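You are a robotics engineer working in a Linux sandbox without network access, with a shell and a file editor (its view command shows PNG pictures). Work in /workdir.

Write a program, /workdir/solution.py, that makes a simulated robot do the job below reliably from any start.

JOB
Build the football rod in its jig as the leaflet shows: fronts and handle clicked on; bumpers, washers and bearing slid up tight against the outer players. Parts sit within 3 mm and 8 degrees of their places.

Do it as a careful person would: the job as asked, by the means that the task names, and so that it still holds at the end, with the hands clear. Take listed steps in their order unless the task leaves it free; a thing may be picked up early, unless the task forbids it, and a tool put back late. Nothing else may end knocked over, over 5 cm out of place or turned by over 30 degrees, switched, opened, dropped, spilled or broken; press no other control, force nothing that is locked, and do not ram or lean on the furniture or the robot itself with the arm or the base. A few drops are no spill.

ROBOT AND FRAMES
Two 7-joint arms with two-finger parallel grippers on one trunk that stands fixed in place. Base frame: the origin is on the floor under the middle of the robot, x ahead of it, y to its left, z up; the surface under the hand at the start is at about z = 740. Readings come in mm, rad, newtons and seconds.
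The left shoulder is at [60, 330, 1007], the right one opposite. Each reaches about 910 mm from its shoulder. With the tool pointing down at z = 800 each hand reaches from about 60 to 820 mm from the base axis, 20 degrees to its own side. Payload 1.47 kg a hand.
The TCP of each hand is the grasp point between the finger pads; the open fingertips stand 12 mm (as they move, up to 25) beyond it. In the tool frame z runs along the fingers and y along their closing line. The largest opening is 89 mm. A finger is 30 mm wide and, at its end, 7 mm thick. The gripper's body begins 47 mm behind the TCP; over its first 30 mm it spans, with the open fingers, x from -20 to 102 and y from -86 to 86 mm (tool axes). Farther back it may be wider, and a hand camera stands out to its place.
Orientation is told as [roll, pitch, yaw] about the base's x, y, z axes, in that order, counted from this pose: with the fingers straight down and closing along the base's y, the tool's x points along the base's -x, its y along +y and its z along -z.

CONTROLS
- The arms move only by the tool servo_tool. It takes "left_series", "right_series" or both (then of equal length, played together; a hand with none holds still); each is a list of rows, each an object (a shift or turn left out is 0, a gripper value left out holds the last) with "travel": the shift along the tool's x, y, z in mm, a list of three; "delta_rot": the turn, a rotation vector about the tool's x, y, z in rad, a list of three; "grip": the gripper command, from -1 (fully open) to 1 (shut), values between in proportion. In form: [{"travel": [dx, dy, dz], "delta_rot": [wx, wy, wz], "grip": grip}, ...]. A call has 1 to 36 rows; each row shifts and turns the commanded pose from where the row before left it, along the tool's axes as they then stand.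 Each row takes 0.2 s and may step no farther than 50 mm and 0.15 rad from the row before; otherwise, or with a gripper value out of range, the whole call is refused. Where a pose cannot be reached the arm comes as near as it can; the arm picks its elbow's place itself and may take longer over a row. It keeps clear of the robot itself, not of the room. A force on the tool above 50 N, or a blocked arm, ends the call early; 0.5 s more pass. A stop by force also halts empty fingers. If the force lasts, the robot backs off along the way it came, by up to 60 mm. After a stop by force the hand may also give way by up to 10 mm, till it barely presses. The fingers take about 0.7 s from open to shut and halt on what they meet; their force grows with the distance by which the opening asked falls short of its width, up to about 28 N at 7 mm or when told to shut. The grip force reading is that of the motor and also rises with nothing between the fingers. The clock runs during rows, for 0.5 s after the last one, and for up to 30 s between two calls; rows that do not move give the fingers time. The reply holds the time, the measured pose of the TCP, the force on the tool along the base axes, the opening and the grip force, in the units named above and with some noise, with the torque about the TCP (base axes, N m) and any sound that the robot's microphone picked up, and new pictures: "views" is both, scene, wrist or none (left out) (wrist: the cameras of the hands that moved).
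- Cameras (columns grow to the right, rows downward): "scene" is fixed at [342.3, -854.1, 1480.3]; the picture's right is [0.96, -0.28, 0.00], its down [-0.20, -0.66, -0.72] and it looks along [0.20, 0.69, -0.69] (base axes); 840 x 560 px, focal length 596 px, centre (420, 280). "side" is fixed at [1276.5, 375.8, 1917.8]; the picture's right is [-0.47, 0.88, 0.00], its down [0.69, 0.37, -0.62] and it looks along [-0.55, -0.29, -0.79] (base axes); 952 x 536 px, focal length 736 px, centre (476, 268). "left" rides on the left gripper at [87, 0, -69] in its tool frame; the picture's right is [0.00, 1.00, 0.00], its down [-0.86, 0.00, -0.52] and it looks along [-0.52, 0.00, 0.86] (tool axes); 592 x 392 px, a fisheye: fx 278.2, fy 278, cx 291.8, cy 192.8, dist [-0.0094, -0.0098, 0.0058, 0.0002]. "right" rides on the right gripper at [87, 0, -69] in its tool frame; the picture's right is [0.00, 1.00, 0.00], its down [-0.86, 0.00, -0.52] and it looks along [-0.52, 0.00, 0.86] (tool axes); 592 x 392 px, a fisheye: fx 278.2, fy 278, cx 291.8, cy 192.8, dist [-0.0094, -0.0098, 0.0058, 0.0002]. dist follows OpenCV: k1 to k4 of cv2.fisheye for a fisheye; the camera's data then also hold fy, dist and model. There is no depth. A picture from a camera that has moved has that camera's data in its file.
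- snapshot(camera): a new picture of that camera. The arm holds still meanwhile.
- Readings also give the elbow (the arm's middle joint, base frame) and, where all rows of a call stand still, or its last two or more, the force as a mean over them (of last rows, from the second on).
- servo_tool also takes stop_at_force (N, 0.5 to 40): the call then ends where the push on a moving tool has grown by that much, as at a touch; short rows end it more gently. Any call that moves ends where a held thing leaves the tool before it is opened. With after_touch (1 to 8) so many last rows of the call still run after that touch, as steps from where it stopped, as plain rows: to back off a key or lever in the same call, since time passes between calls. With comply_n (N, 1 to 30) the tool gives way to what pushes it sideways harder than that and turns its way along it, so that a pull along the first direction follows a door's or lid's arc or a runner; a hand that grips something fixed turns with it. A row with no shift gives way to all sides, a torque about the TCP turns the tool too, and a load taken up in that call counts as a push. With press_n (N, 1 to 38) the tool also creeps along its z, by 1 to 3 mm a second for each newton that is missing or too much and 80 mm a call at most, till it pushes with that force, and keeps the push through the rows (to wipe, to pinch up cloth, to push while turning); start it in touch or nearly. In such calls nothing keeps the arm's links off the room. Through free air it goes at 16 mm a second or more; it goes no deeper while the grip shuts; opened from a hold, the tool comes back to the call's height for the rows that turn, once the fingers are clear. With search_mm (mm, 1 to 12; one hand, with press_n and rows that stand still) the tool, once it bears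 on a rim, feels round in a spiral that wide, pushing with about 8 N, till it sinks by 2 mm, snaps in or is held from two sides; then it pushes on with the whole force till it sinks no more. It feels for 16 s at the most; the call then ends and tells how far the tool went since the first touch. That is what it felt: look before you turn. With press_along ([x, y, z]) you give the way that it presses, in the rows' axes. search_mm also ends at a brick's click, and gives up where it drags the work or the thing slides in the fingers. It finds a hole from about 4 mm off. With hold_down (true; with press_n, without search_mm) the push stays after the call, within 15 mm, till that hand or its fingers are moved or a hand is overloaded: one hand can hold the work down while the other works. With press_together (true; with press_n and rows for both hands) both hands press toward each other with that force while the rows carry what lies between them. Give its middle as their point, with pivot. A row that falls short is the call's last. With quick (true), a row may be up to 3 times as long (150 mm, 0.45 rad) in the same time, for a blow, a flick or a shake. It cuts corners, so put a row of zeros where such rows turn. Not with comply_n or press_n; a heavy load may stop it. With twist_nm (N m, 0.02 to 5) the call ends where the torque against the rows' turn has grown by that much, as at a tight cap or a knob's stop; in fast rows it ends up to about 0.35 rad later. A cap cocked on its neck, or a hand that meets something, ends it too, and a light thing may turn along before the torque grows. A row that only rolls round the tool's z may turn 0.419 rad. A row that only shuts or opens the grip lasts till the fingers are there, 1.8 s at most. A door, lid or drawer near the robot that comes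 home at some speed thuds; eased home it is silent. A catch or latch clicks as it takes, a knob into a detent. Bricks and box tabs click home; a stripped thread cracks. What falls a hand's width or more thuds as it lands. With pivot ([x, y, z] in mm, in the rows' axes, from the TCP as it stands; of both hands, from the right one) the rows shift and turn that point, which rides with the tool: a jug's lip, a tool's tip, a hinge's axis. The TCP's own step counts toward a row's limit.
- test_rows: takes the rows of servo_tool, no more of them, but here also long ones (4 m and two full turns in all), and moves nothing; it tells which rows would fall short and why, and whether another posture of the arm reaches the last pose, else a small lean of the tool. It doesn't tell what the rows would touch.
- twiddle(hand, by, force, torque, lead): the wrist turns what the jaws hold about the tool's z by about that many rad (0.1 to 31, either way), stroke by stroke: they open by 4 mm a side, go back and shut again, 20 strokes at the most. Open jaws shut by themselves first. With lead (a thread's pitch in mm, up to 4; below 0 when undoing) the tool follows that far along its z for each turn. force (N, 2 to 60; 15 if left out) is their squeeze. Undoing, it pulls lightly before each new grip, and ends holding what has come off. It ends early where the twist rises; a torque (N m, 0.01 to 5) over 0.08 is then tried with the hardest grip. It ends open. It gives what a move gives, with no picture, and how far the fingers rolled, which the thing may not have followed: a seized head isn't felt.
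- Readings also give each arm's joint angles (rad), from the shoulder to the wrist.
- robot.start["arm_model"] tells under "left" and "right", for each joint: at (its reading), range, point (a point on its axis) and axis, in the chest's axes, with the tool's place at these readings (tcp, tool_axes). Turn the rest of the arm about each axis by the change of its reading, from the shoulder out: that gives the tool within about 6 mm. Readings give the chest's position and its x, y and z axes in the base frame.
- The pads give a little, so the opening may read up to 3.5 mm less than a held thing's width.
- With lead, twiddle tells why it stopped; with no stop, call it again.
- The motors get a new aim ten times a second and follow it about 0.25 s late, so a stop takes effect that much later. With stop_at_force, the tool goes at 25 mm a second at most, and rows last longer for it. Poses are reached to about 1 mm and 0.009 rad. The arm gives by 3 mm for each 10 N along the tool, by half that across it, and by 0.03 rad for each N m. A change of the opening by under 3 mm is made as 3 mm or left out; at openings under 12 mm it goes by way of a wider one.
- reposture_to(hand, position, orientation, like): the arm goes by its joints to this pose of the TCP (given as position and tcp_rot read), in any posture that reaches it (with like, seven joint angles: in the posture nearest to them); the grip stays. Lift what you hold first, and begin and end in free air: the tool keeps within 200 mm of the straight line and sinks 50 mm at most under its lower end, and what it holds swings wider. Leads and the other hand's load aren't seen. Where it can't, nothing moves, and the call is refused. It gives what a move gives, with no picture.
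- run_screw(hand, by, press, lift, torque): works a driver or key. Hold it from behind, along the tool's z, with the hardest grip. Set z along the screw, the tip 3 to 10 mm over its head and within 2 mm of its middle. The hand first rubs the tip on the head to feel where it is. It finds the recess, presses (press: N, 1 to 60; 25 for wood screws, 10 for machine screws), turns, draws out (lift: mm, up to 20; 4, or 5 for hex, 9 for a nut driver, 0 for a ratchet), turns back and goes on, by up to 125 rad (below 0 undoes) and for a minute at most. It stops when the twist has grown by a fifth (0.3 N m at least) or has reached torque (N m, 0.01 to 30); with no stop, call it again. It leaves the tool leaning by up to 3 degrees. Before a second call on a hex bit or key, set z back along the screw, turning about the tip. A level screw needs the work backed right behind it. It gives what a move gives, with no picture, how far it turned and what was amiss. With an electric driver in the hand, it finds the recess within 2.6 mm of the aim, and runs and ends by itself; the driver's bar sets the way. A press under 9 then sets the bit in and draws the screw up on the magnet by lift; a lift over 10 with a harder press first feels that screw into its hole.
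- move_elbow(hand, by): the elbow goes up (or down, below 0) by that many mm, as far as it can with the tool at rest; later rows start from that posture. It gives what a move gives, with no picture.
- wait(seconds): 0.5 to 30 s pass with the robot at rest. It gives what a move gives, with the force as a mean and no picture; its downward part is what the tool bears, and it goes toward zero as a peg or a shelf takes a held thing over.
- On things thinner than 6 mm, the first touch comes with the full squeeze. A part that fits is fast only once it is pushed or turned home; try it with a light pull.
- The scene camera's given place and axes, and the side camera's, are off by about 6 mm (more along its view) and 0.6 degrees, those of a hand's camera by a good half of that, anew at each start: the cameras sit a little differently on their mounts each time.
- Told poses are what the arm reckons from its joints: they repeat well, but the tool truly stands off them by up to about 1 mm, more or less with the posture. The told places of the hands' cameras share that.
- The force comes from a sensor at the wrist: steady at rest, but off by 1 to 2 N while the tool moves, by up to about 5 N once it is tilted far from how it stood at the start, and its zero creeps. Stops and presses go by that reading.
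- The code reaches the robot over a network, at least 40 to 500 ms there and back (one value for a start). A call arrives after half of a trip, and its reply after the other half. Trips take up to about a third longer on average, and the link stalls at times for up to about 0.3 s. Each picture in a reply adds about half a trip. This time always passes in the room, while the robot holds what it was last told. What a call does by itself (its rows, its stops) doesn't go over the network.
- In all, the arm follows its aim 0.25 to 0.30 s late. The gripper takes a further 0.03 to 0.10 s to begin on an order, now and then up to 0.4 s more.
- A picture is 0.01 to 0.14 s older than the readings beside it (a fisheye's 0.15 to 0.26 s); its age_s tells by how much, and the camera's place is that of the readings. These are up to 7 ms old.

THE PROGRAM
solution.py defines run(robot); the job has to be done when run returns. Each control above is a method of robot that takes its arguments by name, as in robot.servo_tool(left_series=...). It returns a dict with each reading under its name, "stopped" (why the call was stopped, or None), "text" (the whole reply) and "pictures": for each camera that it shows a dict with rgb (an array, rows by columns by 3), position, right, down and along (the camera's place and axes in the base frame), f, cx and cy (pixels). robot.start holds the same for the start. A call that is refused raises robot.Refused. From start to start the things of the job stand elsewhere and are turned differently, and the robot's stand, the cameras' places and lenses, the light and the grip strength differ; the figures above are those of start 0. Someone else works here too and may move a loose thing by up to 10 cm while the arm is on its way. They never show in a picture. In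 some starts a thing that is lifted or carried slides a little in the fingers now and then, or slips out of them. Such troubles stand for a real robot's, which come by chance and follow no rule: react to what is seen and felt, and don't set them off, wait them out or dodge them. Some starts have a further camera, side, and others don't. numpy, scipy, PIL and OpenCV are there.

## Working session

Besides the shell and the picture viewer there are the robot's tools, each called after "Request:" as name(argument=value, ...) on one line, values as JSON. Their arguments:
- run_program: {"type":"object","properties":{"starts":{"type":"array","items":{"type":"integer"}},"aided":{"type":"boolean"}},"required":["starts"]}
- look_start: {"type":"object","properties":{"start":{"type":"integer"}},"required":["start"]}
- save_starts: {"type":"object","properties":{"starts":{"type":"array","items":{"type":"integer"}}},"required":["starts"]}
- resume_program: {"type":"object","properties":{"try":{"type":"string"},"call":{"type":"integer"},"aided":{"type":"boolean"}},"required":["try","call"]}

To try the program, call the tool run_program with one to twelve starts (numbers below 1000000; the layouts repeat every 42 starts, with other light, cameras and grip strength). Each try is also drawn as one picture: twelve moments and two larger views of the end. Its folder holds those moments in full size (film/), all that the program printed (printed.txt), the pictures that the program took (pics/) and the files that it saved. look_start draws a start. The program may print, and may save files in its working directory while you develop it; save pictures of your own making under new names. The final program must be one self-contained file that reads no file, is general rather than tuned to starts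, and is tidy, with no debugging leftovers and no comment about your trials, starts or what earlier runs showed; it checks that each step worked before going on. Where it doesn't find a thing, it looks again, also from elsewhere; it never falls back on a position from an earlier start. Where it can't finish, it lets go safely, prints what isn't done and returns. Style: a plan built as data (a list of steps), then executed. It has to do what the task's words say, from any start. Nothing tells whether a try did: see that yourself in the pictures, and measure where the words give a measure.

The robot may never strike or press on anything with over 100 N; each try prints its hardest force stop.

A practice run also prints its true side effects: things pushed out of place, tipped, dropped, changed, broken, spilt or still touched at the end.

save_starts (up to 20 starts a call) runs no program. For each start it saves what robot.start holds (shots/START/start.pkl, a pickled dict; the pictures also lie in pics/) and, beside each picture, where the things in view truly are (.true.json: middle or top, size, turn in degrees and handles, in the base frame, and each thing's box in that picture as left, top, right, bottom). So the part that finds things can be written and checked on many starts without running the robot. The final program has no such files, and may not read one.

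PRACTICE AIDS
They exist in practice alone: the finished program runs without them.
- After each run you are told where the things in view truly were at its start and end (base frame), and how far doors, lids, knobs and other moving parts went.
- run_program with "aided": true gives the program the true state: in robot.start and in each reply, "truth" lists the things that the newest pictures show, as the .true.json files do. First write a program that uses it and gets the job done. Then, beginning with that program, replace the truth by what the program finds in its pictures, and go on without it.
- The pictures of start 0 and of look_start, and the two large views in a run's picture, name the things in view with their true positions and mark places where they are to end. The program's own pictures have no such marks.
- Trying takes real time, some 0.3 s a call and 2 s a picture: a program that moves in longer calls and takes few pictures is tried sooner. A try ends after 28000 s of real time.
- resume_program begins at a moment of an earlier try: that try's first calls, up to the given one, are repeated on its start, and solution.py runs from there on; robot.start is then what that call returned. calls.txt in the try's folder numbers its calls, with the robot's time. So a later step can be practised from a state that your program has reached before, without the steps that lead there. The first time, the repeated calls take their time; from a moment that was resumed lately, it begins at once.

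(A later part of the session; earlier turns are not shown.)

```bash
cd /workdir && cat src/60_steps.py
```

```text
# ---------------------------------------------------------------- pushing

class Push:
    """Drives a hand along a straight line against resistance, though the arm bends aside under load."""

    def __init__(self, hand, way, line=None):
        self.hand, self.way, self.zero = hand, way, hand.force
        self.line = hand.tool if line is None else line
        self.snaps, self.stopped = hand.rig.snaps, None

    @property
    def snapped(self):
        return self.hand.rig.snaps > self.snaps

    @property
    def gone(self):
        return (self.hand.tool[:3, 3] - self.line[:3, 3]) @ self.way

    @property
    def force(self):
        return (self.zero - self.hand.force) @ self.way

    @property
    def over(self):
        """Whether something has snapped in or slipped out."""
        return self.snapped or "left the tool" in (self.stopped or "")

    def step(self, by, **options):
        hand = self.hand
        aside = 0.6 * (self.line[:3, 3] - hand.tool[:3, 3]) + 0.2 * (hand.force - self.zero)
        aim = pose(turn=0.6 * turn_of(self.line @ inverse(hand.tool))) @ hand.aim
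        aim[:3, 3] = hand.aim[:3, 3] + aside + (by - aside @ self.way) * self.way
        self.stopped = hand.move(aim, step=max(2.0, abs(by) / 7), **options)

    def advance(self, length, most):
        """Goes on till it has gone that far, pushes with that force, or something snaps in or slips."""
        by = 3.0
        for _ in range(60):
            before, left = self.gone, length - self.gone
            if left < 0.5 or self.force > most or self.over:
                return
            by = min(by, left + 0.5, 1 + (most - self.force) / 4 if by <= 3 else by)
            self.step(by, **({"stop_at_force": 6} if by > 4 else {}))
            by = float(np.clip(2.5 * (self.gone - before), 3, 45))

    def coax(self, length):
        """Goes on that far with little force, wriggling the load free where it catches."""
        for radius in (0.8, 1.4, 2.0, 1.4, 2.0):
            self.advance(length, 5)
            if self.gone > length - 2 or self.over:
                return
            self.ease_off()
            self.stopped = wriggle(self.hand, radius, self.way)

    def ease_off(self):
        for _ in range(8):
            if self.force > 1.5:
                self.step(-min(0.4 * self.force + 0.5, 8))


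# ---------------------------------------------------------------- the players

NUDGES = [(0, 0), (0, 0), (1.2, 0), (-1.2, 0), (0, 1.2), (0, -1.2), (2.2, 0), (-2.2, 0)]


def lay_half(bench, kind, goal, above, seated):
    """Lays a half on the goal from that far above it; it is to go down to within seated. Returns the hand and the half."""
    hand = fetch(bench, bench.loose(kind), goal, bench.rig.hands)
    thing = hand.load
    for _ in range(2):
        carry(bench, hand, shifted(goal, 21 * Z))
        seen = bench.drift(look_at_load(bench, hand)) @ goal
        lose_check(bench, hand, lower(hand, seen, above, 3, 10))
        for radius in (1.2, 2.2, 3.2):
            if thing.pose[2, 3] - seen[2, 3] > seated:
                lose_check(bench, hand, wriggle(hand, radius, -Z))
        if thing.pose[2, 3] - seen[2, 3] <= seated:
            let_go(hand, 35)
            return hand, thing
    raise Trouble(f"the {kind.name} does not go down into its place")


def check_half(bench, view, thing, goal):
    goal_here = bench.drift(view) @ goal
    fit = bench.fit(thing, [view], goal_here, (2, 2, 1.5, 0.03, 0.03, 0.03))
    ends = [(-55, 0, 7), (55, 0, 7), (GROOVE, TORSO, 7)]
    off = np.abs(apply(fit.pose, ends) - apply(goal_here, ends)).max(0)
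    if fit.agreement < 0.5 or np.any(off > (2.2, 2.2, 4)):
        search(bench, thing, goal)
        raise Trouble(f"the {thing.kind.name} does not lie in its place")
    thing.pose = goal


def seat_back(bench, nest):
    goal = bench.jig.pose @ pose((0, nest, BED))
    if all(thing.loose or distance(thing.pose, goal) > 1 for thing in bench.players):
        hand, back = lay_half(bench, BACK, goal, 12, 3.5)
        check_half(bench, hand.look(), back, goal)
        back.loose = False


def press_chest(hand, goal, along):
    """Presses with shut fingers on the front at the goal, that far toward its head."""
    yaw, lean = yaw_and_lean(hand.tool)
    tops = [pad_pose(apply(goal, (along, 0, HALF + 1)), yaw, share * lean, 0) for share in (0, 0.5, 1)]
    top = next((T for T in tops if hand.reaches(T)), tops[-1])
    hand.move(shifted(top, 20 * Z), width=0)
    hand.settle(shifted(top, 7 * Z), 0.8)
    push = Push(hand, -Z)
    push.step(11, stop_at_force=4)
    push.advance(14, 45)
    push.ease_off()
    hand.move(shifted(hand.aim, 35 * Z), width=50)


def click_front(bench, nest):
    goal, snaps = bench.jig.pose @ pose((0, nest, BED + HALF)), bench.rig.snaps
    hand, front = lay_half(bench, FRONT, goal, 8, 2.4)
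    for along in (10, 20, 0):
        if bench.rig.snaps == snaps:
            check_half(bench, hand.look(), front, goal)
            press_chest(hand, goal, along)
    if bench.rig.snaps == snaps:
        raise Trouble("the front did not click")
    front.pose, front.loose = goal, False


# ---------------------------------------------------------------- the rod

Sight = namedtuple("Sight", "view hole roll")


BESIDE_HOLES = [(1, HOLES[1] + behind) for behind in (60, 48, 75, 90)] + [(-1, HOLES[2] - behind) for behind in (60, 48, 75, 90)]
NEAR_ENDS = [(side, side * out) for out in (330, 310, 290, 350, 270, *range(190, 60, -20)) for side in (1, -1)]


def rod_holds(bench, goal, places):
    """For both hands, tool poses in the rod's frame, each at the first of its places (side, y) that will do."""
    rod, room, holds = bench.rod, bench.room(bench.rod), {}
    for high, lean, (side, y) in product((15, 19, 22), (0.3, 0.4, 0.2, 0.5, 0.1, 0, 0.6, 0.7, -0.2), places):
        hand, hold = bench.hand(side), backed(tool_pose((0, y, 0), side * np.pi / 2, -lean * Y), high)
        if hand not in holds and all(hand.reaches(T @ hold) and clearance(T @ hold @ gripper_boxes(26), room, 3) > 0.5
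                                     for T in (rod.pose, goal)):
            holds[hand] = hold
    if len(holds) < 2:
        for front in bench.loose(FRONT):
            if front.pose is not None and clearance(front.pose @ FRONT.boxes, rod.pose @ ROD.boxes) < 25:
                relay(bench, front)
        find_strayed_rod(bench)
        raise Trouble("the hands cannot take hold of the rod")
    return {hand: holds[hand] for hand in bench.rig.hands}


def fit_rod(bench, view, T, y, sigma):
    """Fits the rod about its point y. It starts from several places, since a reflection can pass for the outline."""
    starts = [T @ pose(across * X) for across in np.array([0, -1.2, 1.2]) * sigma[0]]
    return bench.fit(bench.rod, [view], starts, sigma, (10, 6, 3, 2)[sigma[0] < 2:], T @ pose(y * Y))


def sight_rod(bench, hand, T, sigma):
    """Looks at the rod, expected at T, before a hand: the view, the middle of its hole and its roll (nan if none shows)."""
    view, y = hand.look(), HOLES[1 if hand.side > 0 else 2]
    up = -hand.tool[:3, 2] @ T[:3, :3]
    lean = pose(turn=np.arctan2(up[0], up[2]) * Y)
    fit = fit_rod(bench, view, T @ lean, y, sigma)
    seen = fit.pose @ inverse(lean)
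    score, shift, roll = find_hole(view, seen, y)
    if score < (0.38 if fit.agreement > 0.35 else 0.5):
        shift, roll = 0, np.nan
    return Sight(view, apply(seen, (0, y + shift, 0)), roll)


def hover_over_rod(bench, goal, places):
    """Brings both hands over the rod and returns their holds."""
    holds = rod_holds(bench, goal, places)
    for hand, hold in holds.items():
        go(bench, hand, backed(bench.rod.pose @ hold, 40), 36)
    return holds


def sight_holes(bench):
    """Corrects the rod's pose by the holes before the two hands, and returns their roll."""
    left, right = (sight_rod(bench, hand, bench.rod.pose, (3, 0, 0.5, 0.002, 0, 0.01)) for hand in bench.rig.hands)
    bench.rod.pose = rod_through(left.hole, right.hole, np.mean(HOLES[1:]))
    return (left.roll + right.roll) / 2


def take_rod(bench, holds):
    rig, rod = bench.rig, bench.rod
    rig.move({hand: [hand.aim] for hand in holds}, width=27)
    rig.settle({hand: backed(rod.pose @ hold, 24) for hand, hold in holds.items()}, 0.8)
    rig.move({hand: [backed(hand.aim, -24)] for hand in holds}, 8, stop_at_force=5)
    if all(distance(hand.tool, rod.pose @ hold) < 3.5 for hand, hold in holds.items()):
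        rig.grip(rig.hands, 0)
        if all(11 < hand.width < 19 for hand in rig.hands):
            for hand in rig.hands:
                hand.load, hand.held = rod, inverse(hand.tool) @ rod.pose
            return
        rig.grip(rig.hands, 27)
    rig.move({hand: [backed(hand.aim, HOVER)] for hand in holds})
    find_strayed_rod(bench)
    raise Trouble("the fingers did not get round the rod")


def move_rod(bench, poses):
    """Moves the rod through the poses with both hands, and raises if one of them has lost it."""
    rig = bench.rig
    stopped = rig.move({hand: [T @ inverse(hand.held) for T in poses] for hand in rig.hands}, 18)
    if "left the tool" in (stopped or "") or any(not 11 < hand.width < 19 for hand in rig.hands):
        raise Trouble("the rod is not in both hands")


def carry_rod(bench, goal):
    """Lifts the rod over all that is in the way and brings it over the goal."""
    height = max(TABLE + 86, bench.rod.pose[2, 3] + 20)
    move_rod(bench, [at_height(bench.rod.pose, height), at_height(goal, height), shifted(goal, 16 * Z)])


def lower_rod(bench, targets):
    """Lowers the rod till it touches. True if the hands got down to their targets."""
    rig = bench.rig
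    rig.settle({hand: shifted(T, 13 * Z) for hand, T in targets.items()}, 0.5)
    rig.move({hand: [shifted(hand.aim, -15 * Z)] for hand in targets}, 2.5, stop_at_force=5)
    move_rod(bench, [])
    return all(hand.tool[2, 3] - T[2, 3] < 3 for hand, T in targets.items())


def leave_rod(bench, goal):
    rig = bench.rig
    for hand in rig.hands:
        hand.load = None
    rig.grip(rig.hands, 30)
    rig.move({hand: [backed(hand.aim, 40)] for hand in rig.hands}, 20)
    bench.rod.pose = goal


def on_rest(bench):
    return shifted(bench.rest.pose, ROD_ON_REST * Z)


def return_rod(bench, turn, places):
    """Takes the rod at those places and lays it on its rest, turned by that much."""
    goal = on_rest(bench) @ pose(turn=turn * Y)
    take_rod(bench, hover_over_rod(bench, goal, places))
    carry_rod(bench, goal)
    lower_rod(bench, {hand: goal @ inverse(hand.held) for hand in bench.rig.hands})
    leave_rod(bench, on_rest(bench))


def recover_rod(bench):
    """Brings a rod that has strayed back to its rest, and sees whether it has knocked a back out of its nest."""
    find_strayed_rod(bench)
    if distance(bench.rod.pose, on_rest(bench)) > 6:
        return_rod(bench, 0, NEAR_ENDS)
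    for back in [thing for thing in bench.players if not thing.loose]:
        back.loose = True
        with suppress(Trouble):
            check_half(bench, look_at(bench, back.pose[:3, 3], 150), back, back.pose)
            back.loose = False
    for nest in NESTS:
        seat_back(bench, nest)


def take_rod_holes_up(bench, goal):
    """Takes the rod with its holes near the top. A rod that has rolled is first turned on its rest, bit by bit."""
    for turns_made in range(9):
        holds, roll = hover_over_rod(bench, goal, BESIDE_HOLES), sight_holes(bench)
        if abs(roll) < 0.4:
            return take_rod(bench, holds)
        if np.isnan(roll) and turns_made == 0:
            recover_rod(bench)
        else:
            return_rod(bench, -0.4 if roll > 0 else 0.4, BESIDE_HOLES)
    raise Trouble("the holes of the rod do not come to the top")


def hole_misses(bench, goal, sights):
    """How far each hole that was seen is from its place on the rod at the goal."""
    if any(np.isnan(sight.roll) for sight in sights):
        raise Trouble("a hole of the rod is not where it should be")
    return np.array([apply(bench.drift(sight.view) @ goal, y * Y) - sight.hole for sight, y in zip(sights, HOLES[1:])])


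def lay_rod(bench):
    hands, goal = bench.rig.hands, bench.jig.pose @ ROD_IN_JIG
    if distance(bench.rod.pose, on_rest(bench)) > 6 or bench.loose(BACK):
        recover_rod(bench)
    take_rod_holes_up(bench, goal)
    carry_rod(bench, goal)
    for nudge in NUDGES:
        sights = [sight_rod(bench, hand, hand.tool @ hand.held, (0.3, 0, 1.5, 0.005, 0, 0.005)) for hand in hands]
        misses, roll = hole_misses(bench, goal, sights), np.mean([sight.roll for sight in sights])
        misses[:, 1] = misses[:, 1].mean()
        for hand, miss in zip(hands, misses):
            hand.held = inverse(shifted(hand.tool, miss)) @ goal @ pose(turn=roll * (abs(roll) > 0.06) * Y)
        if lower_rod(bench, {hand: goal @ pose((*nudge, 0)) @ inverse(hand.held) for hand in hands}):
            break
        move_rod(bench, [shifted(goal, 16 * Z)])
    else:
        raise Trouble("the rod does not go down over the pins")
    leave_rod(bench, goal)
    sights = [sight_rod(bench, hand, goal, (1, 0, 2, 0.005, 0, 0.005)) for hand in hands]
    if np.any(np.abs(hole_misses(bench, goal, sights)) > (3, 3, 5)):
        raise Trouble("the rod does not lie over the pins")
    bench.rod.loose = False


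# ---------------------------------------------------------------- the fittings

PROBES = [(0, 0), (0, -1.8), (0, 1.8), (1.8, 0), (-1.8, 0), (0, 0), (0, -3.4), (0, 3.4)]


def on_rod(rod, side, out):
    """The pose of a fitting that far out along one end of the rod, its leading end toward the players."""
    return rod @ pose((0, side * out, 0), (0, 0, np.pi * (side > 0)))


def out_of(rod, side, T):
    return side * apply(inverse(rod), T[:3, 3])[1]


def seat_of(kind, side):
    """How far out from the rod's middle a fitting belongs."""
    if kind is HANDLE:
        return ROD_END - 6.5
    stack = (BUMPER, WASHER, BEARING)
    inner = sum(2 * other.half_length for other in stack[:stack.index(kind)])
    return side * HOLES[0 if side > 0 else 2] + TORSO + inner + kind.half_length


def start_on_rod(bench, hand):
    """Gets the load over the rod's end. Returns the push that does it and how far out that began."""
    thing, side, rod = hand.load, hand.side, bench.rod
    entry = ROD_END + thing.kind.half_length
    for x, z in PROBES:
        carry(bench, hand, on_rod(rod.pose, side, entry + 22))
        view = look_at_load(bench, hand)
        fit = fit_rod(bench, view, rod.pose, side * ROD_END, (2, 2, 0.5, 0, 0, 0.003))
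        seen = fit.pose if fit.agreement > 0.45 else rod.pose
        start = on_rod(seen, side, entry + 4) @ pose((x, 0, z)) @ inverse(hand.held)
        hand.settle(start)
        push = Push(hand, -side * rod.pose[:3, 1], start)
        push.step(13, stop_at_force=9 if thing.kind in (BEARING, HANDLE) else 4)
        if push.gone <= 8 and not push.over:
            push.step(-8 - push.gone)
        if push.gone > 8 or push.over:
            return push, entry + 4
    raise Trouble(f"the {thing.kind.name} does not go over the rod's end")


def slide_home(push, kind, length):
    """Slides a fitting that far and then up tight, or till it snaps in."""
    push.advance(length - 4, 40)
    if not push.snapped and push.gone > length - 6:
        push.advance(length + 4, 45 if kind is HANDLE else push.force + 5)


def thread(bench, kind, side):
    """Puts a fitting on one end of the rod and slides it as far as the hand can go. Returns it."""
    hand, rod = bench.hand(side), bench.rod
    fetch(bench, bench.loose(kind), on_rod(rod.pose, side, ROD_END + kind.half_length + 22), [hand])
    thing = hand.load
    push, out = start_on_rod(bench, hand)
    length, room = out - seat_of(kind, side), bench.room(thing, rod)
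    opened, palm = gripper_boxes(round(hand.width + 9)), gripper_boxes(round(hand.width))[6:]
    free = next((d - 5 for d in np.arange(14, length, 2) if clearance(shifted(push.line, d * push.way) @ opened, room, 1) < 0
                 or clearance(shifted(push.line, d * push.way) @ palm, bench.boxes(among=[rod]), 3) < 2), None)
    push.coax(min(length - 8, free or length))
    if free is None:
        slide_home(push, kind, length)
    else:
        push.advance(free, 40)
    push.ease_off()
    thing.pose, thing.loose = on_rod(rod.pose, side, out - push.gone), False
    let_go(hand)
    return thing


def shove(bench, thing, side):
    """Pushes a fitting along the rod to its place from behind, with the fingers astride the rod."""
    hand, rod, kind = bench.hand(side), bench.rod, thing.kind
    out, width = out_of(rod.pose, side, thing.pose), 12.5 if kind is HANDLE else 21
    astride = on_rod(np.eye(4), side, out + kind.half_length + 19) @ pad_pose((0, 0, -7), -np.pi / 2, (0, 0, 0), width)
    travel(bench, hand, backed(rod.pose @ astride, HOVER), width)
    fit = fit_rod(bench, hand.look(), rod.pose, side * out, (2, 0, 0.5, 0, 0, 0.003))
    start = (fit.pose if fit.agreement > 0.45 else rod.pose) @ astride
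    hand.settle(backed(start, 28))
    hand.move(backed(hand.aim, -28), step=7, stop_at_force=2.5)
    if distance(hand.tool, start) > 3:
        hand.move(backed(hand.aim, HOVER))
        raise Trouble("the fingers did not get astride the rod")
    push = Push(hand, -side * rod.pose[:3, 1], start)
    slide_home(push, kind, out + 4 - seat_of(kind, side))
    push.ease_off()
    thing.pose = on_rod(rod.pose, side, min(out, out + 4 - push.gone))
    hand.move(shifted(hand.aim, -3 * push.way), shifted(hand.aim, HOVER * Z - 3 * push.way), step=20)


def gap_of(bench, thing, side):
    """Looks from above at a fitting on the rod and returns how far it is from its place. It may sit cocked on the tip."""
    rod, kind = bench.rod, thing.kind
    view = look_at(bench, thing.pose[:3, 3], 150, hands=[bench.hand(side)])
    seen = bench.drift(view) @ rod.pose
    out, seat = out_of(rod.pose, side, thing.pose), seat_of(kind, side)
    near, anywhere = ([on_rod(seen, side, at) for at in outs]
                      for outs in ((out, out + 3), np.arange(seat, ROD_END + kind.half_length, 4)))
    cocked = [on_rod(seen, side, ROD_END - deep) @ pose(turn=tilt * X) @ pose(-kind.half_length * Y)
              for tilt, deep in product((-0.4, 0, 0.4), (3, 9))]
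    for starts, play, least in ((near, 1, 0.6), (anywhere, 1, 0.6), (cocked, 5, 0.72)):
        fit = bench.fit(thing, [view], starts, (1, 2, 0.5 * play, 0.02 * play, 0, 0.02 * play), (8, 6, 3, 2)[play == 1:])
        if fit.agreement > least:
            out = out_of(seen, side, fit.pose) + (starts is cocked) * kind.radius * abs(fit.pose[2, 1])
            thing.pose = on_rod(rod.pose, side, out)
            return out - seat
    thing.loose = True
    search(bench, thing, thing.pose)
    raise Trouble(f"the {kind.name} is not on the rod")


def threaded(bench, kind, side):
    """The fitting of that kind that is on that end of the rod, or None."""
    return next((thing for thing in bench.fittings
                 if thing.kind is kind and not thing.loose and out_of(bench.rod.pose, side, thing.pose) > 0), None)


def fit_ring(bench, kind, side):
    thing = threaded(bench, kind, side) or thread(bench, kind, side)
    for _ in range(3):
        if gap_of(bench, thing, side) < 1.5:
            return
        shove(bench, thing, side)
    raise Trouble(f"the {kind.name} does not go up tight")


def click_handle(bench):
    snaps = bench.rig.snaps
    handle = threaded(bench, HANDLE, -1) or thread(bench, HANDLE, -1)
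    for _ in range(3):
        if bench.rig.snaps == snaps:
            gap_of(bench, handle, -1)
            shove(bench, handle, -1)
    if bench.rig.snaps == snaps:
        raise Trouble("the handle did not click")
```

```bash
cd /workdir && cat src/40_bench.py
```

```text
# ---------------------------------------------------------------- what is known of the table

FLAT = (4, 4, 0.3, 0.003, 0.003, 0.06)
FREE = (8, 8, 8, 0.25, 0.25, 0.25)


class Thing:
    """A thing with its pose, which is None while unknown. It is loose until it is built in."""

    def __init__(self, kind):
        self.kind, self.pose, self.loose = kind, None, True


class Bench:
    """The things on the table and the two hands over it."""

    def __init__(self, robot):
        self.rig = Rig(robot)
        self.jig, self.rack, self.rest, self.leaflet, self.rod = (Thing(kind) for kind in (JIG, RACK, REST, LEAFLET, ROD))
        self.players = [Thing(kind) for kind in (BACK, FRONT) for _ in NESTS]
        self.fittings = [Thing(kind) for kind, _ in RACK_SEATS]
        self.parts = [*self.players, *self.fittings, self.rod]
        self.outer_nests, self.tried = {}, []

    def hand(self, side):
        return self.rig.left if side > 0 else self.rig.right

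    def loose(self, kind):
        return [thing for thing in self.parts if thing.kind is kind and thing.loose]

    def boxes(self, *without, among=None):
        things = among or (*self.parts, self.jig, self.rack, self.rest, self.leaflet)
        return np.array([B for thing in things if thing.pose is not None and thing not in without
                         for B in thing.pose @ thing.kind.boxes]).reshape(-1, 4, 4)

    def room(self, *without):
        """The boxes that a hand must keep clear of."""
        return np.concatenate([[TABLE_BOX], self.boxes(*without)])

    def fit(self, thing, views, starts, sigma, radii=(8, 5, 3, 2), frame=None):
        return best_fit(views, thing.kind.solids, starts, sigma, radii, self.boxes(thing), frame)

    def drift(self, view):
        """How the jig in this picture stands off its known pose: the error of the arm in this posture."""
        fit = self.fit(self.jig, [view], self.jig.pose, (1.5, 1.5, 0.5, 0, 0, 0.002), (5, 3, 2))
        return fit.pose @ inverse(self.jig.pose) if fit.agreement > 0.55 and fit.count > 50 else np.eye(4)

    def refit(self, thing, view):
        """Corrects the pose of a thing at rest from a close picture. False if it is not there."""
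        fit = max((self.fit(thing, [view], thing.pose, FLAT, radii, pose(thing.pose[:3, 3])) for radii in ((14, 8, 5, 3, 2), (4, 3, 2, 2))),
                  key=lambda fit: fit.agreement)
        if fit.agreement > 0.45:
            thing.pose = fit.pose
        return fit.agreement > 0.45

    def taken(self, thing, T):
        """Whether another part is already known to lie at T."""
        return any(other is not thing and other.pose is not None and other.kind is thing.kind and distance(other.pose, T) < 12
                   for other in self.parts)


# ---------------------------------------------------------------- moving about

HIGH = TABLE + 240


def at_height(T, height):
    return shifted(T, max(height - T[2, 3], 0) * Z)


def high_route(bench, hand, goal, width):
    """Up, across and down, at the lowest height at which the empty hand is clear of all things."""
    start, body, room = hand.aim, hand.boxes(width), bench.room()
    for height in np.arange(min(TABLE + 125, goal[2, 3] + distance(start, goal)), TABLE + 400, 6):
        up, over = (hand.drawn_in(at_height(T, height)) for T in (start, goal))
        if all(clearance(T @ body, room, 15) >= 15 for T in [up, *hand.line(up, hand.yaw, over, 12)[0]]):
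            return [T for T, beside in ((up, start), (over, goal)) if distance(T, beside) > 0.5] + [goal]
    raise Trouble("there is no free way for the hand")


CELL = 5.0
GRID = np.moveaxis(np.mgrid[150:1000:CELL, -720:680:CELL], 0, -1)


def paint(image, points, value):
    cv2.fillConvexPoly(image, cv2.convexHull(np.round(points[:, 1::-1]).astype(np.int32)), value)


def height_map(boxes):
    """The top of what stands in or close by each cell of the grid; something flat may lie anywhere."""
    tops = np.full(GRID.shape[:2], TABLE + 4, np.float32)
    for points in sorted((box_corners([B]) for B in boxes), key=lambda points: points[:, 2].max()):
        paint(tops, (points[:, :2] - GRID[0, 0]) / CELL, max(points[:, 2].max(), TABLE + 4))
    return cv2.dilate(tops, np.ones((5, 5)))


def carrying_map(hand, tops, poses, yaws):
    """For each cell, how high the TCP must be to take these orientations, and the cost: how far the load could fall."""
    heights = []
    for B in hand.boxes(hand.width):
        outlines, shape = [box_corners([B]) @ T[:3, :3].T for T in poses], np.zeros((141, 141), np.uint8)
        for points in outlines:
            paint(shape, points / CELL + 70, 1)
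        heights.append(cv2.dilate(tops, shape) - np.min(outlines, axis=(0, 1))[2] + 15)
    heights = np.max(heights, axis=0)
    costs = 1 + (cv2.blur(heights, (7, 7)) - heights.min()) / 6 + 3 * ((GRID[..., 0] < 290) | (np.abs(GRID[..., 1]) > 540))
    for T, yaw in zip(poses, yaws):
        stretch, turn = hand.posture(np.dstack([GRID, heights]), T[:3, 2], yaw)
        costs += 30 * (np.maximum(stretch - SPAN - 4, 0) + (np.abs(turn - 3) > 3)) + 0.08 * np.maximum(FOLDED - stretch, 0)
    return heights.ravel(), costs.ravel()


def cheapest_ways(costs, T):
    """The cost of getting from the cell under T to every cell, and the cell that each is entered from."""
    cells = np.arange(costs.size).reshape(GRID.shape[:2])
    links = [(cells[:-1], cells[1:], 1), (cells[:, :-1], cells[:, 1:], 1),
             (cells[:-1, :-1], cells[1:, 1:], 1.41), (cells[:-1, 1:], cells[1:, :-1], 1.41)]
    graph = sum(csr_matrix((length * (costs[a] + costs[b]).ravel() / 2, (a.ravel(), b.ravel())), (costs.size,) * 2) for a, b, length in links)
    return dijkstra(graph, False, np.linalg.norm(GRID - T[:2, 3], axis=-1).argmin(), True)


def low_route(bench, hand, start, goal):
    """The way for a loaded hand: low over the table, round things rather than over them, turning where there is room."""
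    tops = height_map(bench.boxes(hand.load))
    turning, end_yaw = hand.line(start, hand.yaw, goal, np.inf)
    turning = [start, *turning]
    yaws = np.linspace(hand.yaw, end_yaw, len(turning))
    first, swing, last = (carrying_map(hand, tops, turning[part], yaws[part]) for part in (np.s_[:1], np.s_[:], np.s_[-1:]))
    (coming, back), (going, on) = cheapest_ways(first[1], start), cheapest_ways(last[1], goal)
    spot = np.argmin(1.001 * coming + going + len(turning) * swing[1])

    def stand(T, cell, height):
        return shifted(T, (*GRID.reshape(-1, 2)[cell], height) - T[:3, 3])

    def leg(T, heights, links):
        cells = [spot]
        while links[cells[-1]] >= 0:
            cells.append(links[cells[-1]])
        poses = [stand(T, cells[i], heights[cells[max(i - 3, 0):i + 4]].max()) for i in range(0, len(cells) - 2, 3)]
        return poses + [at_height(T, heights[cells[-5:]].max())]

    swung = [stand(T, spot, swing[0][spot]) for T in turning] if len(turning) > 2 else []
    path = [start]
    for T in [*leg(start, first[0], back)[::-1], *swung, *leg(goal, last[0], on)]:
        if distance(T, path[-1]) > 3 or angle_between(T, path[-1]) > 0.02:
            path.append(T)
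    return path[1:] + [goal]


def park(bench, hand):
    goal = tool_pose((330, hand.side * 480, HIGH), hand.side * np.pi / 2)
    if distance(hand.tool, goal) > 20:
        go(bench, hand, goal)


def go(bench, hand, goal, width=None):
    """Takes an empty hand to a pose. A long way is made high up by the joints, as is any with a twisted arm."""
    if distance(hand.tool, goal) > 200 or hand.twist > 0.8:
        if hand.tool[2, 3] < HIGH - 30:
            hand.move(hand.drawn_in(at_height(hand.aim, HIGH)))
        if hand.tool[2, 3] > HIGH - 90:
            hand.swing(hand.drawn_in(tool_pose((*backed(goal, WRIST)[:2, 3], HIGH), yaw_and_lean(goal)[0])))
    stopped = hand.move(*high_route(bench, hand, goal, width or hand.width), width=width)
    if distance(hand.tool, goal) > 8 or angle_between(hand.tool, goal) > 0.1:
        hand.ease_arm()
        raise Trouble(f"the {hand.name} hand did not arrive ({stopped})")


def travel(bench, hand, goal, width=None):
    """Takes the hand to a pose, with the other one out of its way."""
    park(bench, bench.hand(-hand.side))
    go(bench, hand, goal, width)


def viewpoint(bench, hand, point, away, yaws, leans=(0, 0.3, 0.6)):
    """A free tool pose from which the camera sees the point from that far away, or None."""
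    outward = np.cross(unit((point - hand.shoulder) * (1, 1, 0)), Z)
    for lean, yaw in product(leans, yaws):
        T = tool_pose(point, yaw, lean * outward) @ pose(away * np.array([0.34, 0, -0.94]) - CAMERA)
        if hand.reaches(T) and clearance(T @ gripper_boxes(OPEN), bench.room(), 15) >= 15:
            return T
    return None


def look_at(bench, point, away, yaws=(np.pi, 0, np.pi / 2, -np.pi / 2), leans=(0, 0.3, 0.6), hands=None):
    """A picture of the point from the nearest hand that can take it."""
    for hand in hands or sorted(bench.rig.hands, key=lambda hand: np.linalg.norm(hand.tool[:3, 3] - point)):
        T = viewpoint(bench, hand, point, away, yaws, leans)
        if T is not None:
            travel(bench, hand, T, max(hand.width, 60))
            return hand.look()
    raise Trouble("no hand can look there")


# ---------------------------------------------------------------- finding things

def turns(count, T):
    return [pose(turn=(0, 0, 2 * np.pi * i / count)) @ T for i in range(count)]


def askew(most, step, height):
    return [flat_pose(0, 0, height, yaw) for yaw in np.arange(-most, most + step / 2, step)]


def stances(kind):
    """The ways a part can rest on the table over the origin, in groups that differ only by a turn."""
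    if kind in (BACK, FRONT):
        ways = [(48, (0, 0, 0)), (48, np.pi * X)]
    elif kind is HANDLE:
        ways = [(48, (0, 0, 0))]
    else:
        ways = [(24, (0, 0, 0)), (1, -np.pi / 2 * X), (12, -0.85 * X)]
    return [turns(count, grounded(kind, pose(turn=turn))) for count, turn in ways]


def grounded(kind, T, level=TABLE):
    """The pose raised or lowered so that the part touches that level."""
    return shifted(T, (level - min(apply(T, solid.points)[:, 2].min() for solid in kind.solids if solid.colour)) * Z)


def levelled(kind, T):
    """The pose with the part's axis, or its face, turned level or upright, whichever is nearer."""
    axis = T[:3, 2] if kind in (BACK, FRONT) else T[:3, 1]
    goal = np.sign(axis[2]) * Z if abs(axis[2]) > 0.7 else unit(axis * (1, 1, 0))
    middle = box_corners(T @ kind.boxes).mean(0)
    return pose(middle, unit(np.cross(axis, goal)) * np.arccos(min(axis @ goal, 1))) @ pose(-middle) @ T


def find_jig(bench):
    """Finds the jig in the hands' pictures, from higher up if need be."""
    views = [hand.view(bench.rig.reading["pictures"][hand.name]) for hand in bench.rig.hands]
    for y in (None, 0, 200, -200):
        if y is not None:
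            views = [look_at(bench, np.array([520, y, TABLE]), 400, (0, np.pi / 2, -np.pi / 2))]
        for view in views:
            found = Scan(view, (570, 30), (140, 250), TABLE + RIM, 215).run(JIG.solids, askew(0.2, 0.025, TABLE))
            if found and found[0][0] > 0.65:
                bench.jig.pose = bench.fit(bench.jig, [view], found[0][1], (5, 5, 0, 0, 0, 0.03)).pose
                return
    raise Trouble("the jig is not to be seen")


def calibrate(bench, side):
    """Learns from pictures of an outer nest how a hand's camera sits on its mount, and just where that nest is."""
    hand, jig = bench.hand(side), bench.jig
    nest = apply(jig.pose, (0, side * NESTS[0], RIM))
    views = [look_at(bench, nest, 145, [side * yaw], [lean], [hand])
             for yaw, lean in ((0.3, 0), (np.pi / 2, 0), (np.pi, 0), (np.pi, 0.5))]
    starts = [jig.pose @ pose((x, y, 0)) for x, y in product((-7, 0, 7), repeat=2)]
    start = bench.fit(jig, views[2:3], starts, (6, 6, 3, 0, 0, 0.02), (14, 8, 5, 3)).pose
    start = shifted(start, (TABLE - start[2, 3]) * Z)
    fit = Fit(views, JIG.solids, lambda x, view: inverse(view.told @ pose(x[4:7], x[7:])) @ start @ flat_pose(*x[:4]),
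              (5, 5, 1, 0.02, 4, 4, 4, 0.01, 0.01, 0.01), (24, 14, 8, 5, 3, 2))
    if fit.agreement < 0.65:
        raise Trouble("the pictures of the jig do not agree")
    hand.mount, seen = pose(fit.x[4:7], fit.x[7:]), start @ flat_pose(*fit.x[:4])
    bench.outer_nests[side] = apply(seen, side * NESTS[0] * Y)
    left, right = (bench.outer_nests.get(end, apply(seen, end * NESTS[0] * Y)) for end in (1, -1))
    jig.pose = flat_pose(*(left + right) / 2, np.arctan2(right[0] - left[0], left[1] - right[1]))


def find_rack_and_rod(bench):
    """Finds the rack with the fittings and the rod on its rest; the leaflet stands behind that."""
    jig = bench.jig.pose
    for side, away, y in ((-1, 300, -40), (1, 260, 0), (-1, 230, -90)):
        view = look_at(bench, apply(jig, (120, y, 24)), away, [0], hands=[bench.hand(side)])
        racks = Scan(view, apply(jig, (125, -45, 0)), (70, 140), TABLE + 24, 215).run(FULL_RACK, askew(0.21, 0.015, TABLE))
        rods = Scan(view, apply(jig, (205, -40, 0)), (70, 140), TABLE + 28, ROD_END).run(
            ROD_WITH_REST, askew(0.12, 0.008, TABLE + ROD_ON_REST))
        if racks[0][0] > 0.42 and rods[0][0] > 0.42:
            break
    else:
        raise Trouble("the rack and the rod are not to be seen")
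    bench.rack.pose = fit_pose([view], FULL_RACK, racks[0][1], (4, 4, 0, 0, 0, 0.02), (5, 3, 2), bench.boxes()).pose
    for thing, (_, seat) in zip(bench.fittings, RACK_SEATS):
        thing.pose = bench.rack.pose @ seat
    bench.rod.pose = fit_pose([view], ROD_WITH_REST, rods[0][1], (3, 0, 0, 0, 0, 0.01), (4, 3, 2)).pose
    bench.leaflet.pose = shifted(bench.rod.pose, -ROD_ON_REST * Z)
    find_sleeve(bench)
    bench.rest.pose = bench.leaflet.pose = shifted(bench.rod.pose, -ROD_ON_REST * Z)


def rod_through(left, right, y):
    """The pose of a rod through two points that have its point y midway between them."""
    along = unit(left - right)
    across = unit(np.cross(along, Z))
    T = pose((left + right) / 2 - y * along)
    T[:3, :3] = np.c_[across, along, np.cross(across, along)]
    return T


def look_across_rod(bench, side, point):
    return [look_at(bench, point, 230, side * np.array(yaws), hands=[bench.hand(side)]) for yaws in ((0, 0.6), (np.pi, 2.5))]


def find_strayed_rod(bench):
    """Finds the rod wherever it lies between the leaflet and the front of the jig: its black end, then the gleam of the other."""
    length, heights, others = 2 * ROD_END - SLEEVE, TABLE + np.arange(ROD_RADIUS, 100, 14), bench.boxes(bench.rod)

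    def best(fits):
        fits = [fit for fit in fits if fit.count > 100 and fit.agreement > 0.5]
        if not fits:
            raise Trouble("the rod is not to be seen")
        return max(fits, key=lambda fit: fit.agreement).pose

    middle = np.array([bench.jig.pose[0, 3] + 110, bench.rod.pose[1, 3] - length / 2, TABLE + 30])
    views = look_across_rod(bench, -1, middle)
    sleeve = best(fit_pose(views, SLEEVE_END, T, (5, 4, 10, 0.06, 0, 0.04), (14, 8, 5, 3, 2), others) for view, height in product(views, heights)
                  for _, T in Scan(view, middle, (190, 105), height, SLEEVE).run(SLEEVE_END, askew(0.2, 0.05, height))[:2])
    near, (x, y, _) = at_height(sleeve, heights[0])[:3, 3], apply(sleeve, length * Y)
    views = look_across_rod(bench, 1, np.array([x, y, TABLE + 30]))
    starts = [rod_through(near + length * unit((x + aside, y, height) - near), near, 0) for aside, height in product(range(-32, 33, 8), heights)]
    fits = [fit_pose(views, GLEAM, T, (0, 0, 0, 0.008, 0, 0.008), (10, 6, 3, 2), others, pose(near)) for T in starts]
    far = best(fit for fit in fits if apply(fit.pose, length / 2 * Y)[2] > TABLE + 4) @ pose(length / 2 * Y)
    bench.rod.pose = rod_through(at_height(far, heights[0])[:3, 3], near, 0)


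def find_sleeve(bench):
    """Fixes the rod's place along its length by its black end."""
    rod = bench.rod
    sleeve = rod.pose @ pose((0, SLEEVE / 2 - ROD_END, 0))
    view = look_at(bench, sleeve[:3, 3], 220, (0, -np.pi / 2), hands=[bench.rig.right])
    found = Scan(view, sleeve[:3, 3], (30, 140), sleeve[2, 3], SLEEVE).run(SLEEVE_END, [shifted(sleeve, sleeve[:3, 3] * (-1, -1, 0))])
    for _, T in found[:4]:
        fit = best_fit([view], SLEEVE_END, [T @ pose(x * X) for x in (-5, 0, 5)], (3, 3, 0, 0, 0, 0.005), (5, 3, 2))
        along = apply(inverse(sleeve), fit.pose[:3, 3])
        if fit.agreement > 0.55 and abs(along[0]) < 8:
            rod.pose = rod.pose @ pose((0, along[1], 0))
            return
    raise Trouble("the rod's black end is not to be seen")


def spot_players(bench, view, middle, reach):
    """Notes where the halves that are not known yet lie in a picture, each right side up."""
    for _ in range(2):
        scan = Scan(view, middle, reach, TABLE + 10, 60, bench.boxes(among=bench.players))
        for score, T in scan.run(BACK.solids, turns(48, pose(TABLE * Z)), "orange"):
            T = fit_pose([view], BACK.solids, T, FLAT, (5, 3, 2)).pose
            unknown = [thing for thing in bench.loose(FRONT if striped(view, T) else BACK) if thing.pose is None]
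            if score > 0.4 and unknown and clearance(T @ BACK.boxes, bench.boxes(), 1) > -4:
                fit = bench.fit(unknown[0], [view], T, FLAT, (4, 3, 2))
                if fit.agreement > 0.5:
                    unknown[0].pose = fit.pose


def find_players(bench, kind, side):
    """Looks over one side of the table for the halves that lie there."""
    for x, y, yaw in ((520, 330, 0), (450, 280, np.pi), (640, 460, 0), (400, 480, np.pi)):
        if all(thing.pose is not None for thing in bench.loose(kind)):
            return
        view = look_at(bench, np.array([x, side * y, TABLE]), 340, [yaw, side * np.pi / 2], hands=[bench.hand(side)])
        spot_players(bench, view, (580, side * 340), (320, 280))


def identify(bench, thing, views, guess):
    """The pose of the thing if close pictures show it resting anywhere near the guess, else None."""
    kind, room = thing.kind, bench.room(thing)
    starts = [guess @ pose(turn=tilt * X) for tilt in (0, -0.7, 0.7)]
    near_tall = clearance(guess @ kind.boxes, bench.boxes(among=[bench.jig, bench.rod]), 70) < 70
    for rise, view in product((0, PLATE, 30, BED + 8)[:4 if near_tall else 2], views):
        scan = Scan(view, guess[:3, 3], (35, 35), TABLE + rise + 12, 60, () if rise else bench.boxes(thing, among=bench.parts))
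        starts += [T for group in stances(kind) for _, T in scan.run(kind.solids, [shifted(T, rise * Z) for T in group])]
    if kind is HANDLE:
        starts += [T @ pose(turn=np.pi * Z) for T in starts]
    fits = [bench.fit(thing, views, T, FREE, (12, 8, 5, 3, 2, 2)) for T in starts]
    fits = [fit for fit in fits if fit.count > 40 and -15 < clearance(fit.pose @ kind.boxes, room, 7) < 7 and not bench.taken(thing, fit.pose)]
    best = max(fits, key=lambda fit: fit.all_round - 20 / fit.count, default=None)
    if best is None or best.all_round - 20 / best.count < 0.45:
        return None
    flat = levelled(kind, best.pose)
    for level in (TABLE, TABLE + RACK_FLOOR, TABLE + PLATE):
        T = grounded(kind, flat, level)
        if distance(T, flat) < 4 and angle_between(T, best.pose) < 0.2 and -3 < clearance(T @ kind.boxes, room, 2) < 1:
            fit = bench.fit(thing, views, T, FLAT, (4, 3, 2), pose(T[:3, 3]))
            if fit.all_round > best.all_round - 0.15:
                return fit.pose
    return max(best.pose, grounded(kind, best.pose), key=lambda T: T[2, 3])


def examine(bench, thing, guess):
    """Looks closely from two sides at what may be the thing, which may have shifted a stand as it fell. True if it is."""
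    with suppress(Trouble):
        views = [look_at(bench, guess[:3, 3], 170, yaws) for yaws in ((np.pi, 0, 0.8, -0.8), (np.pi / 2, -np.pi / 2, 2.4, -2.4))]
        for stand in (bench.rack, bench.rest):
            fit = bench.fit(stand, views, [stand.pose @ pose(x * X) for x in (-12, -6, 0, 6, 12)], (5, 1, 0, 0, 0, 0.02), (5, 3, 2))
            if fit.agreement > 0.5 and fit.count > 250 and distance(fit.pose, stand.pose) > 3:
                stand.pose = fit.pose
        thing.pose = identify(bench, thing, views, guess)
    return thing.pose is not None


def candidates(bench, thing, view, middle):
    """Poses at which a picture may show the thing, the likeliest first."""
    masks = np.concatenate([bench.boxes(among=bench.parts), bench.boxes(among=[bench.jig])[1:]])
    scan, colour = Scan(view, middle, (170, 170), TABLE + 12, 60, masks), "orange" if thing in bench.players else None
    fits = [bench.fit(thing, [view], T, (3, 3, 8, 0.1, 0.1, 0.1), (4, 3, 2, 2))
            for group in stances(thing.kind) for score, T in scan.run(thing.kind.solids, group, colour)[:6] if score > 0.3]
    return [fit.pose for fit in sorted(fits, key=lambda fit: -fit.all_round) if fit.all_round > 0.4 and fit.pose[0, 3] > TABLE_EDGE]


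def search(bench, thing, last):
    """Looks for a part, first round the pose where it was last and then over the whole table."""
    thing.pose, near, tried = None, last[:2, 3], []
    places = sorted(product((330, 520, 720), (-480, -240, 0, 240, 480)), key=lambda place: np.linalg.norm(place - near))
    for place, yaws in [(near, (np.pi, 0.8, -0.8)), *((place, (0, np.pi / 2, -np.pi / 2, np.pi)) for place in (near, *places))]:
        with suppress(Trouble):
            guesses = candidates(bench, thing, look_at(bench, np.array([*place, TABLE]), 260, yaws), place)
            for T in guesses[:2] + [last]:
                if all(distance(T, other) > 20 for other in tried):
                    tried.append(T)
                    if examine(bench, thing, T):
                        return
    raise Trouble(f"a {thing.kind.name} is nowhere to be seen")


def look_round(bench, point):
    """Sees whether the loose parts near a point still lie where they were, and looks for those that do not."""
    for thing in [*bench.players, *bench.fittings]:
        if thing.loose and thing.pose is not None and np.linalg.norm(thing.pose[:3, 3] - point) < 170:
            if not bench.refit(thing, look_at(bench, thing.pose[:3, 3], 180)):
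                search(bench, thing, thing.pose)
```

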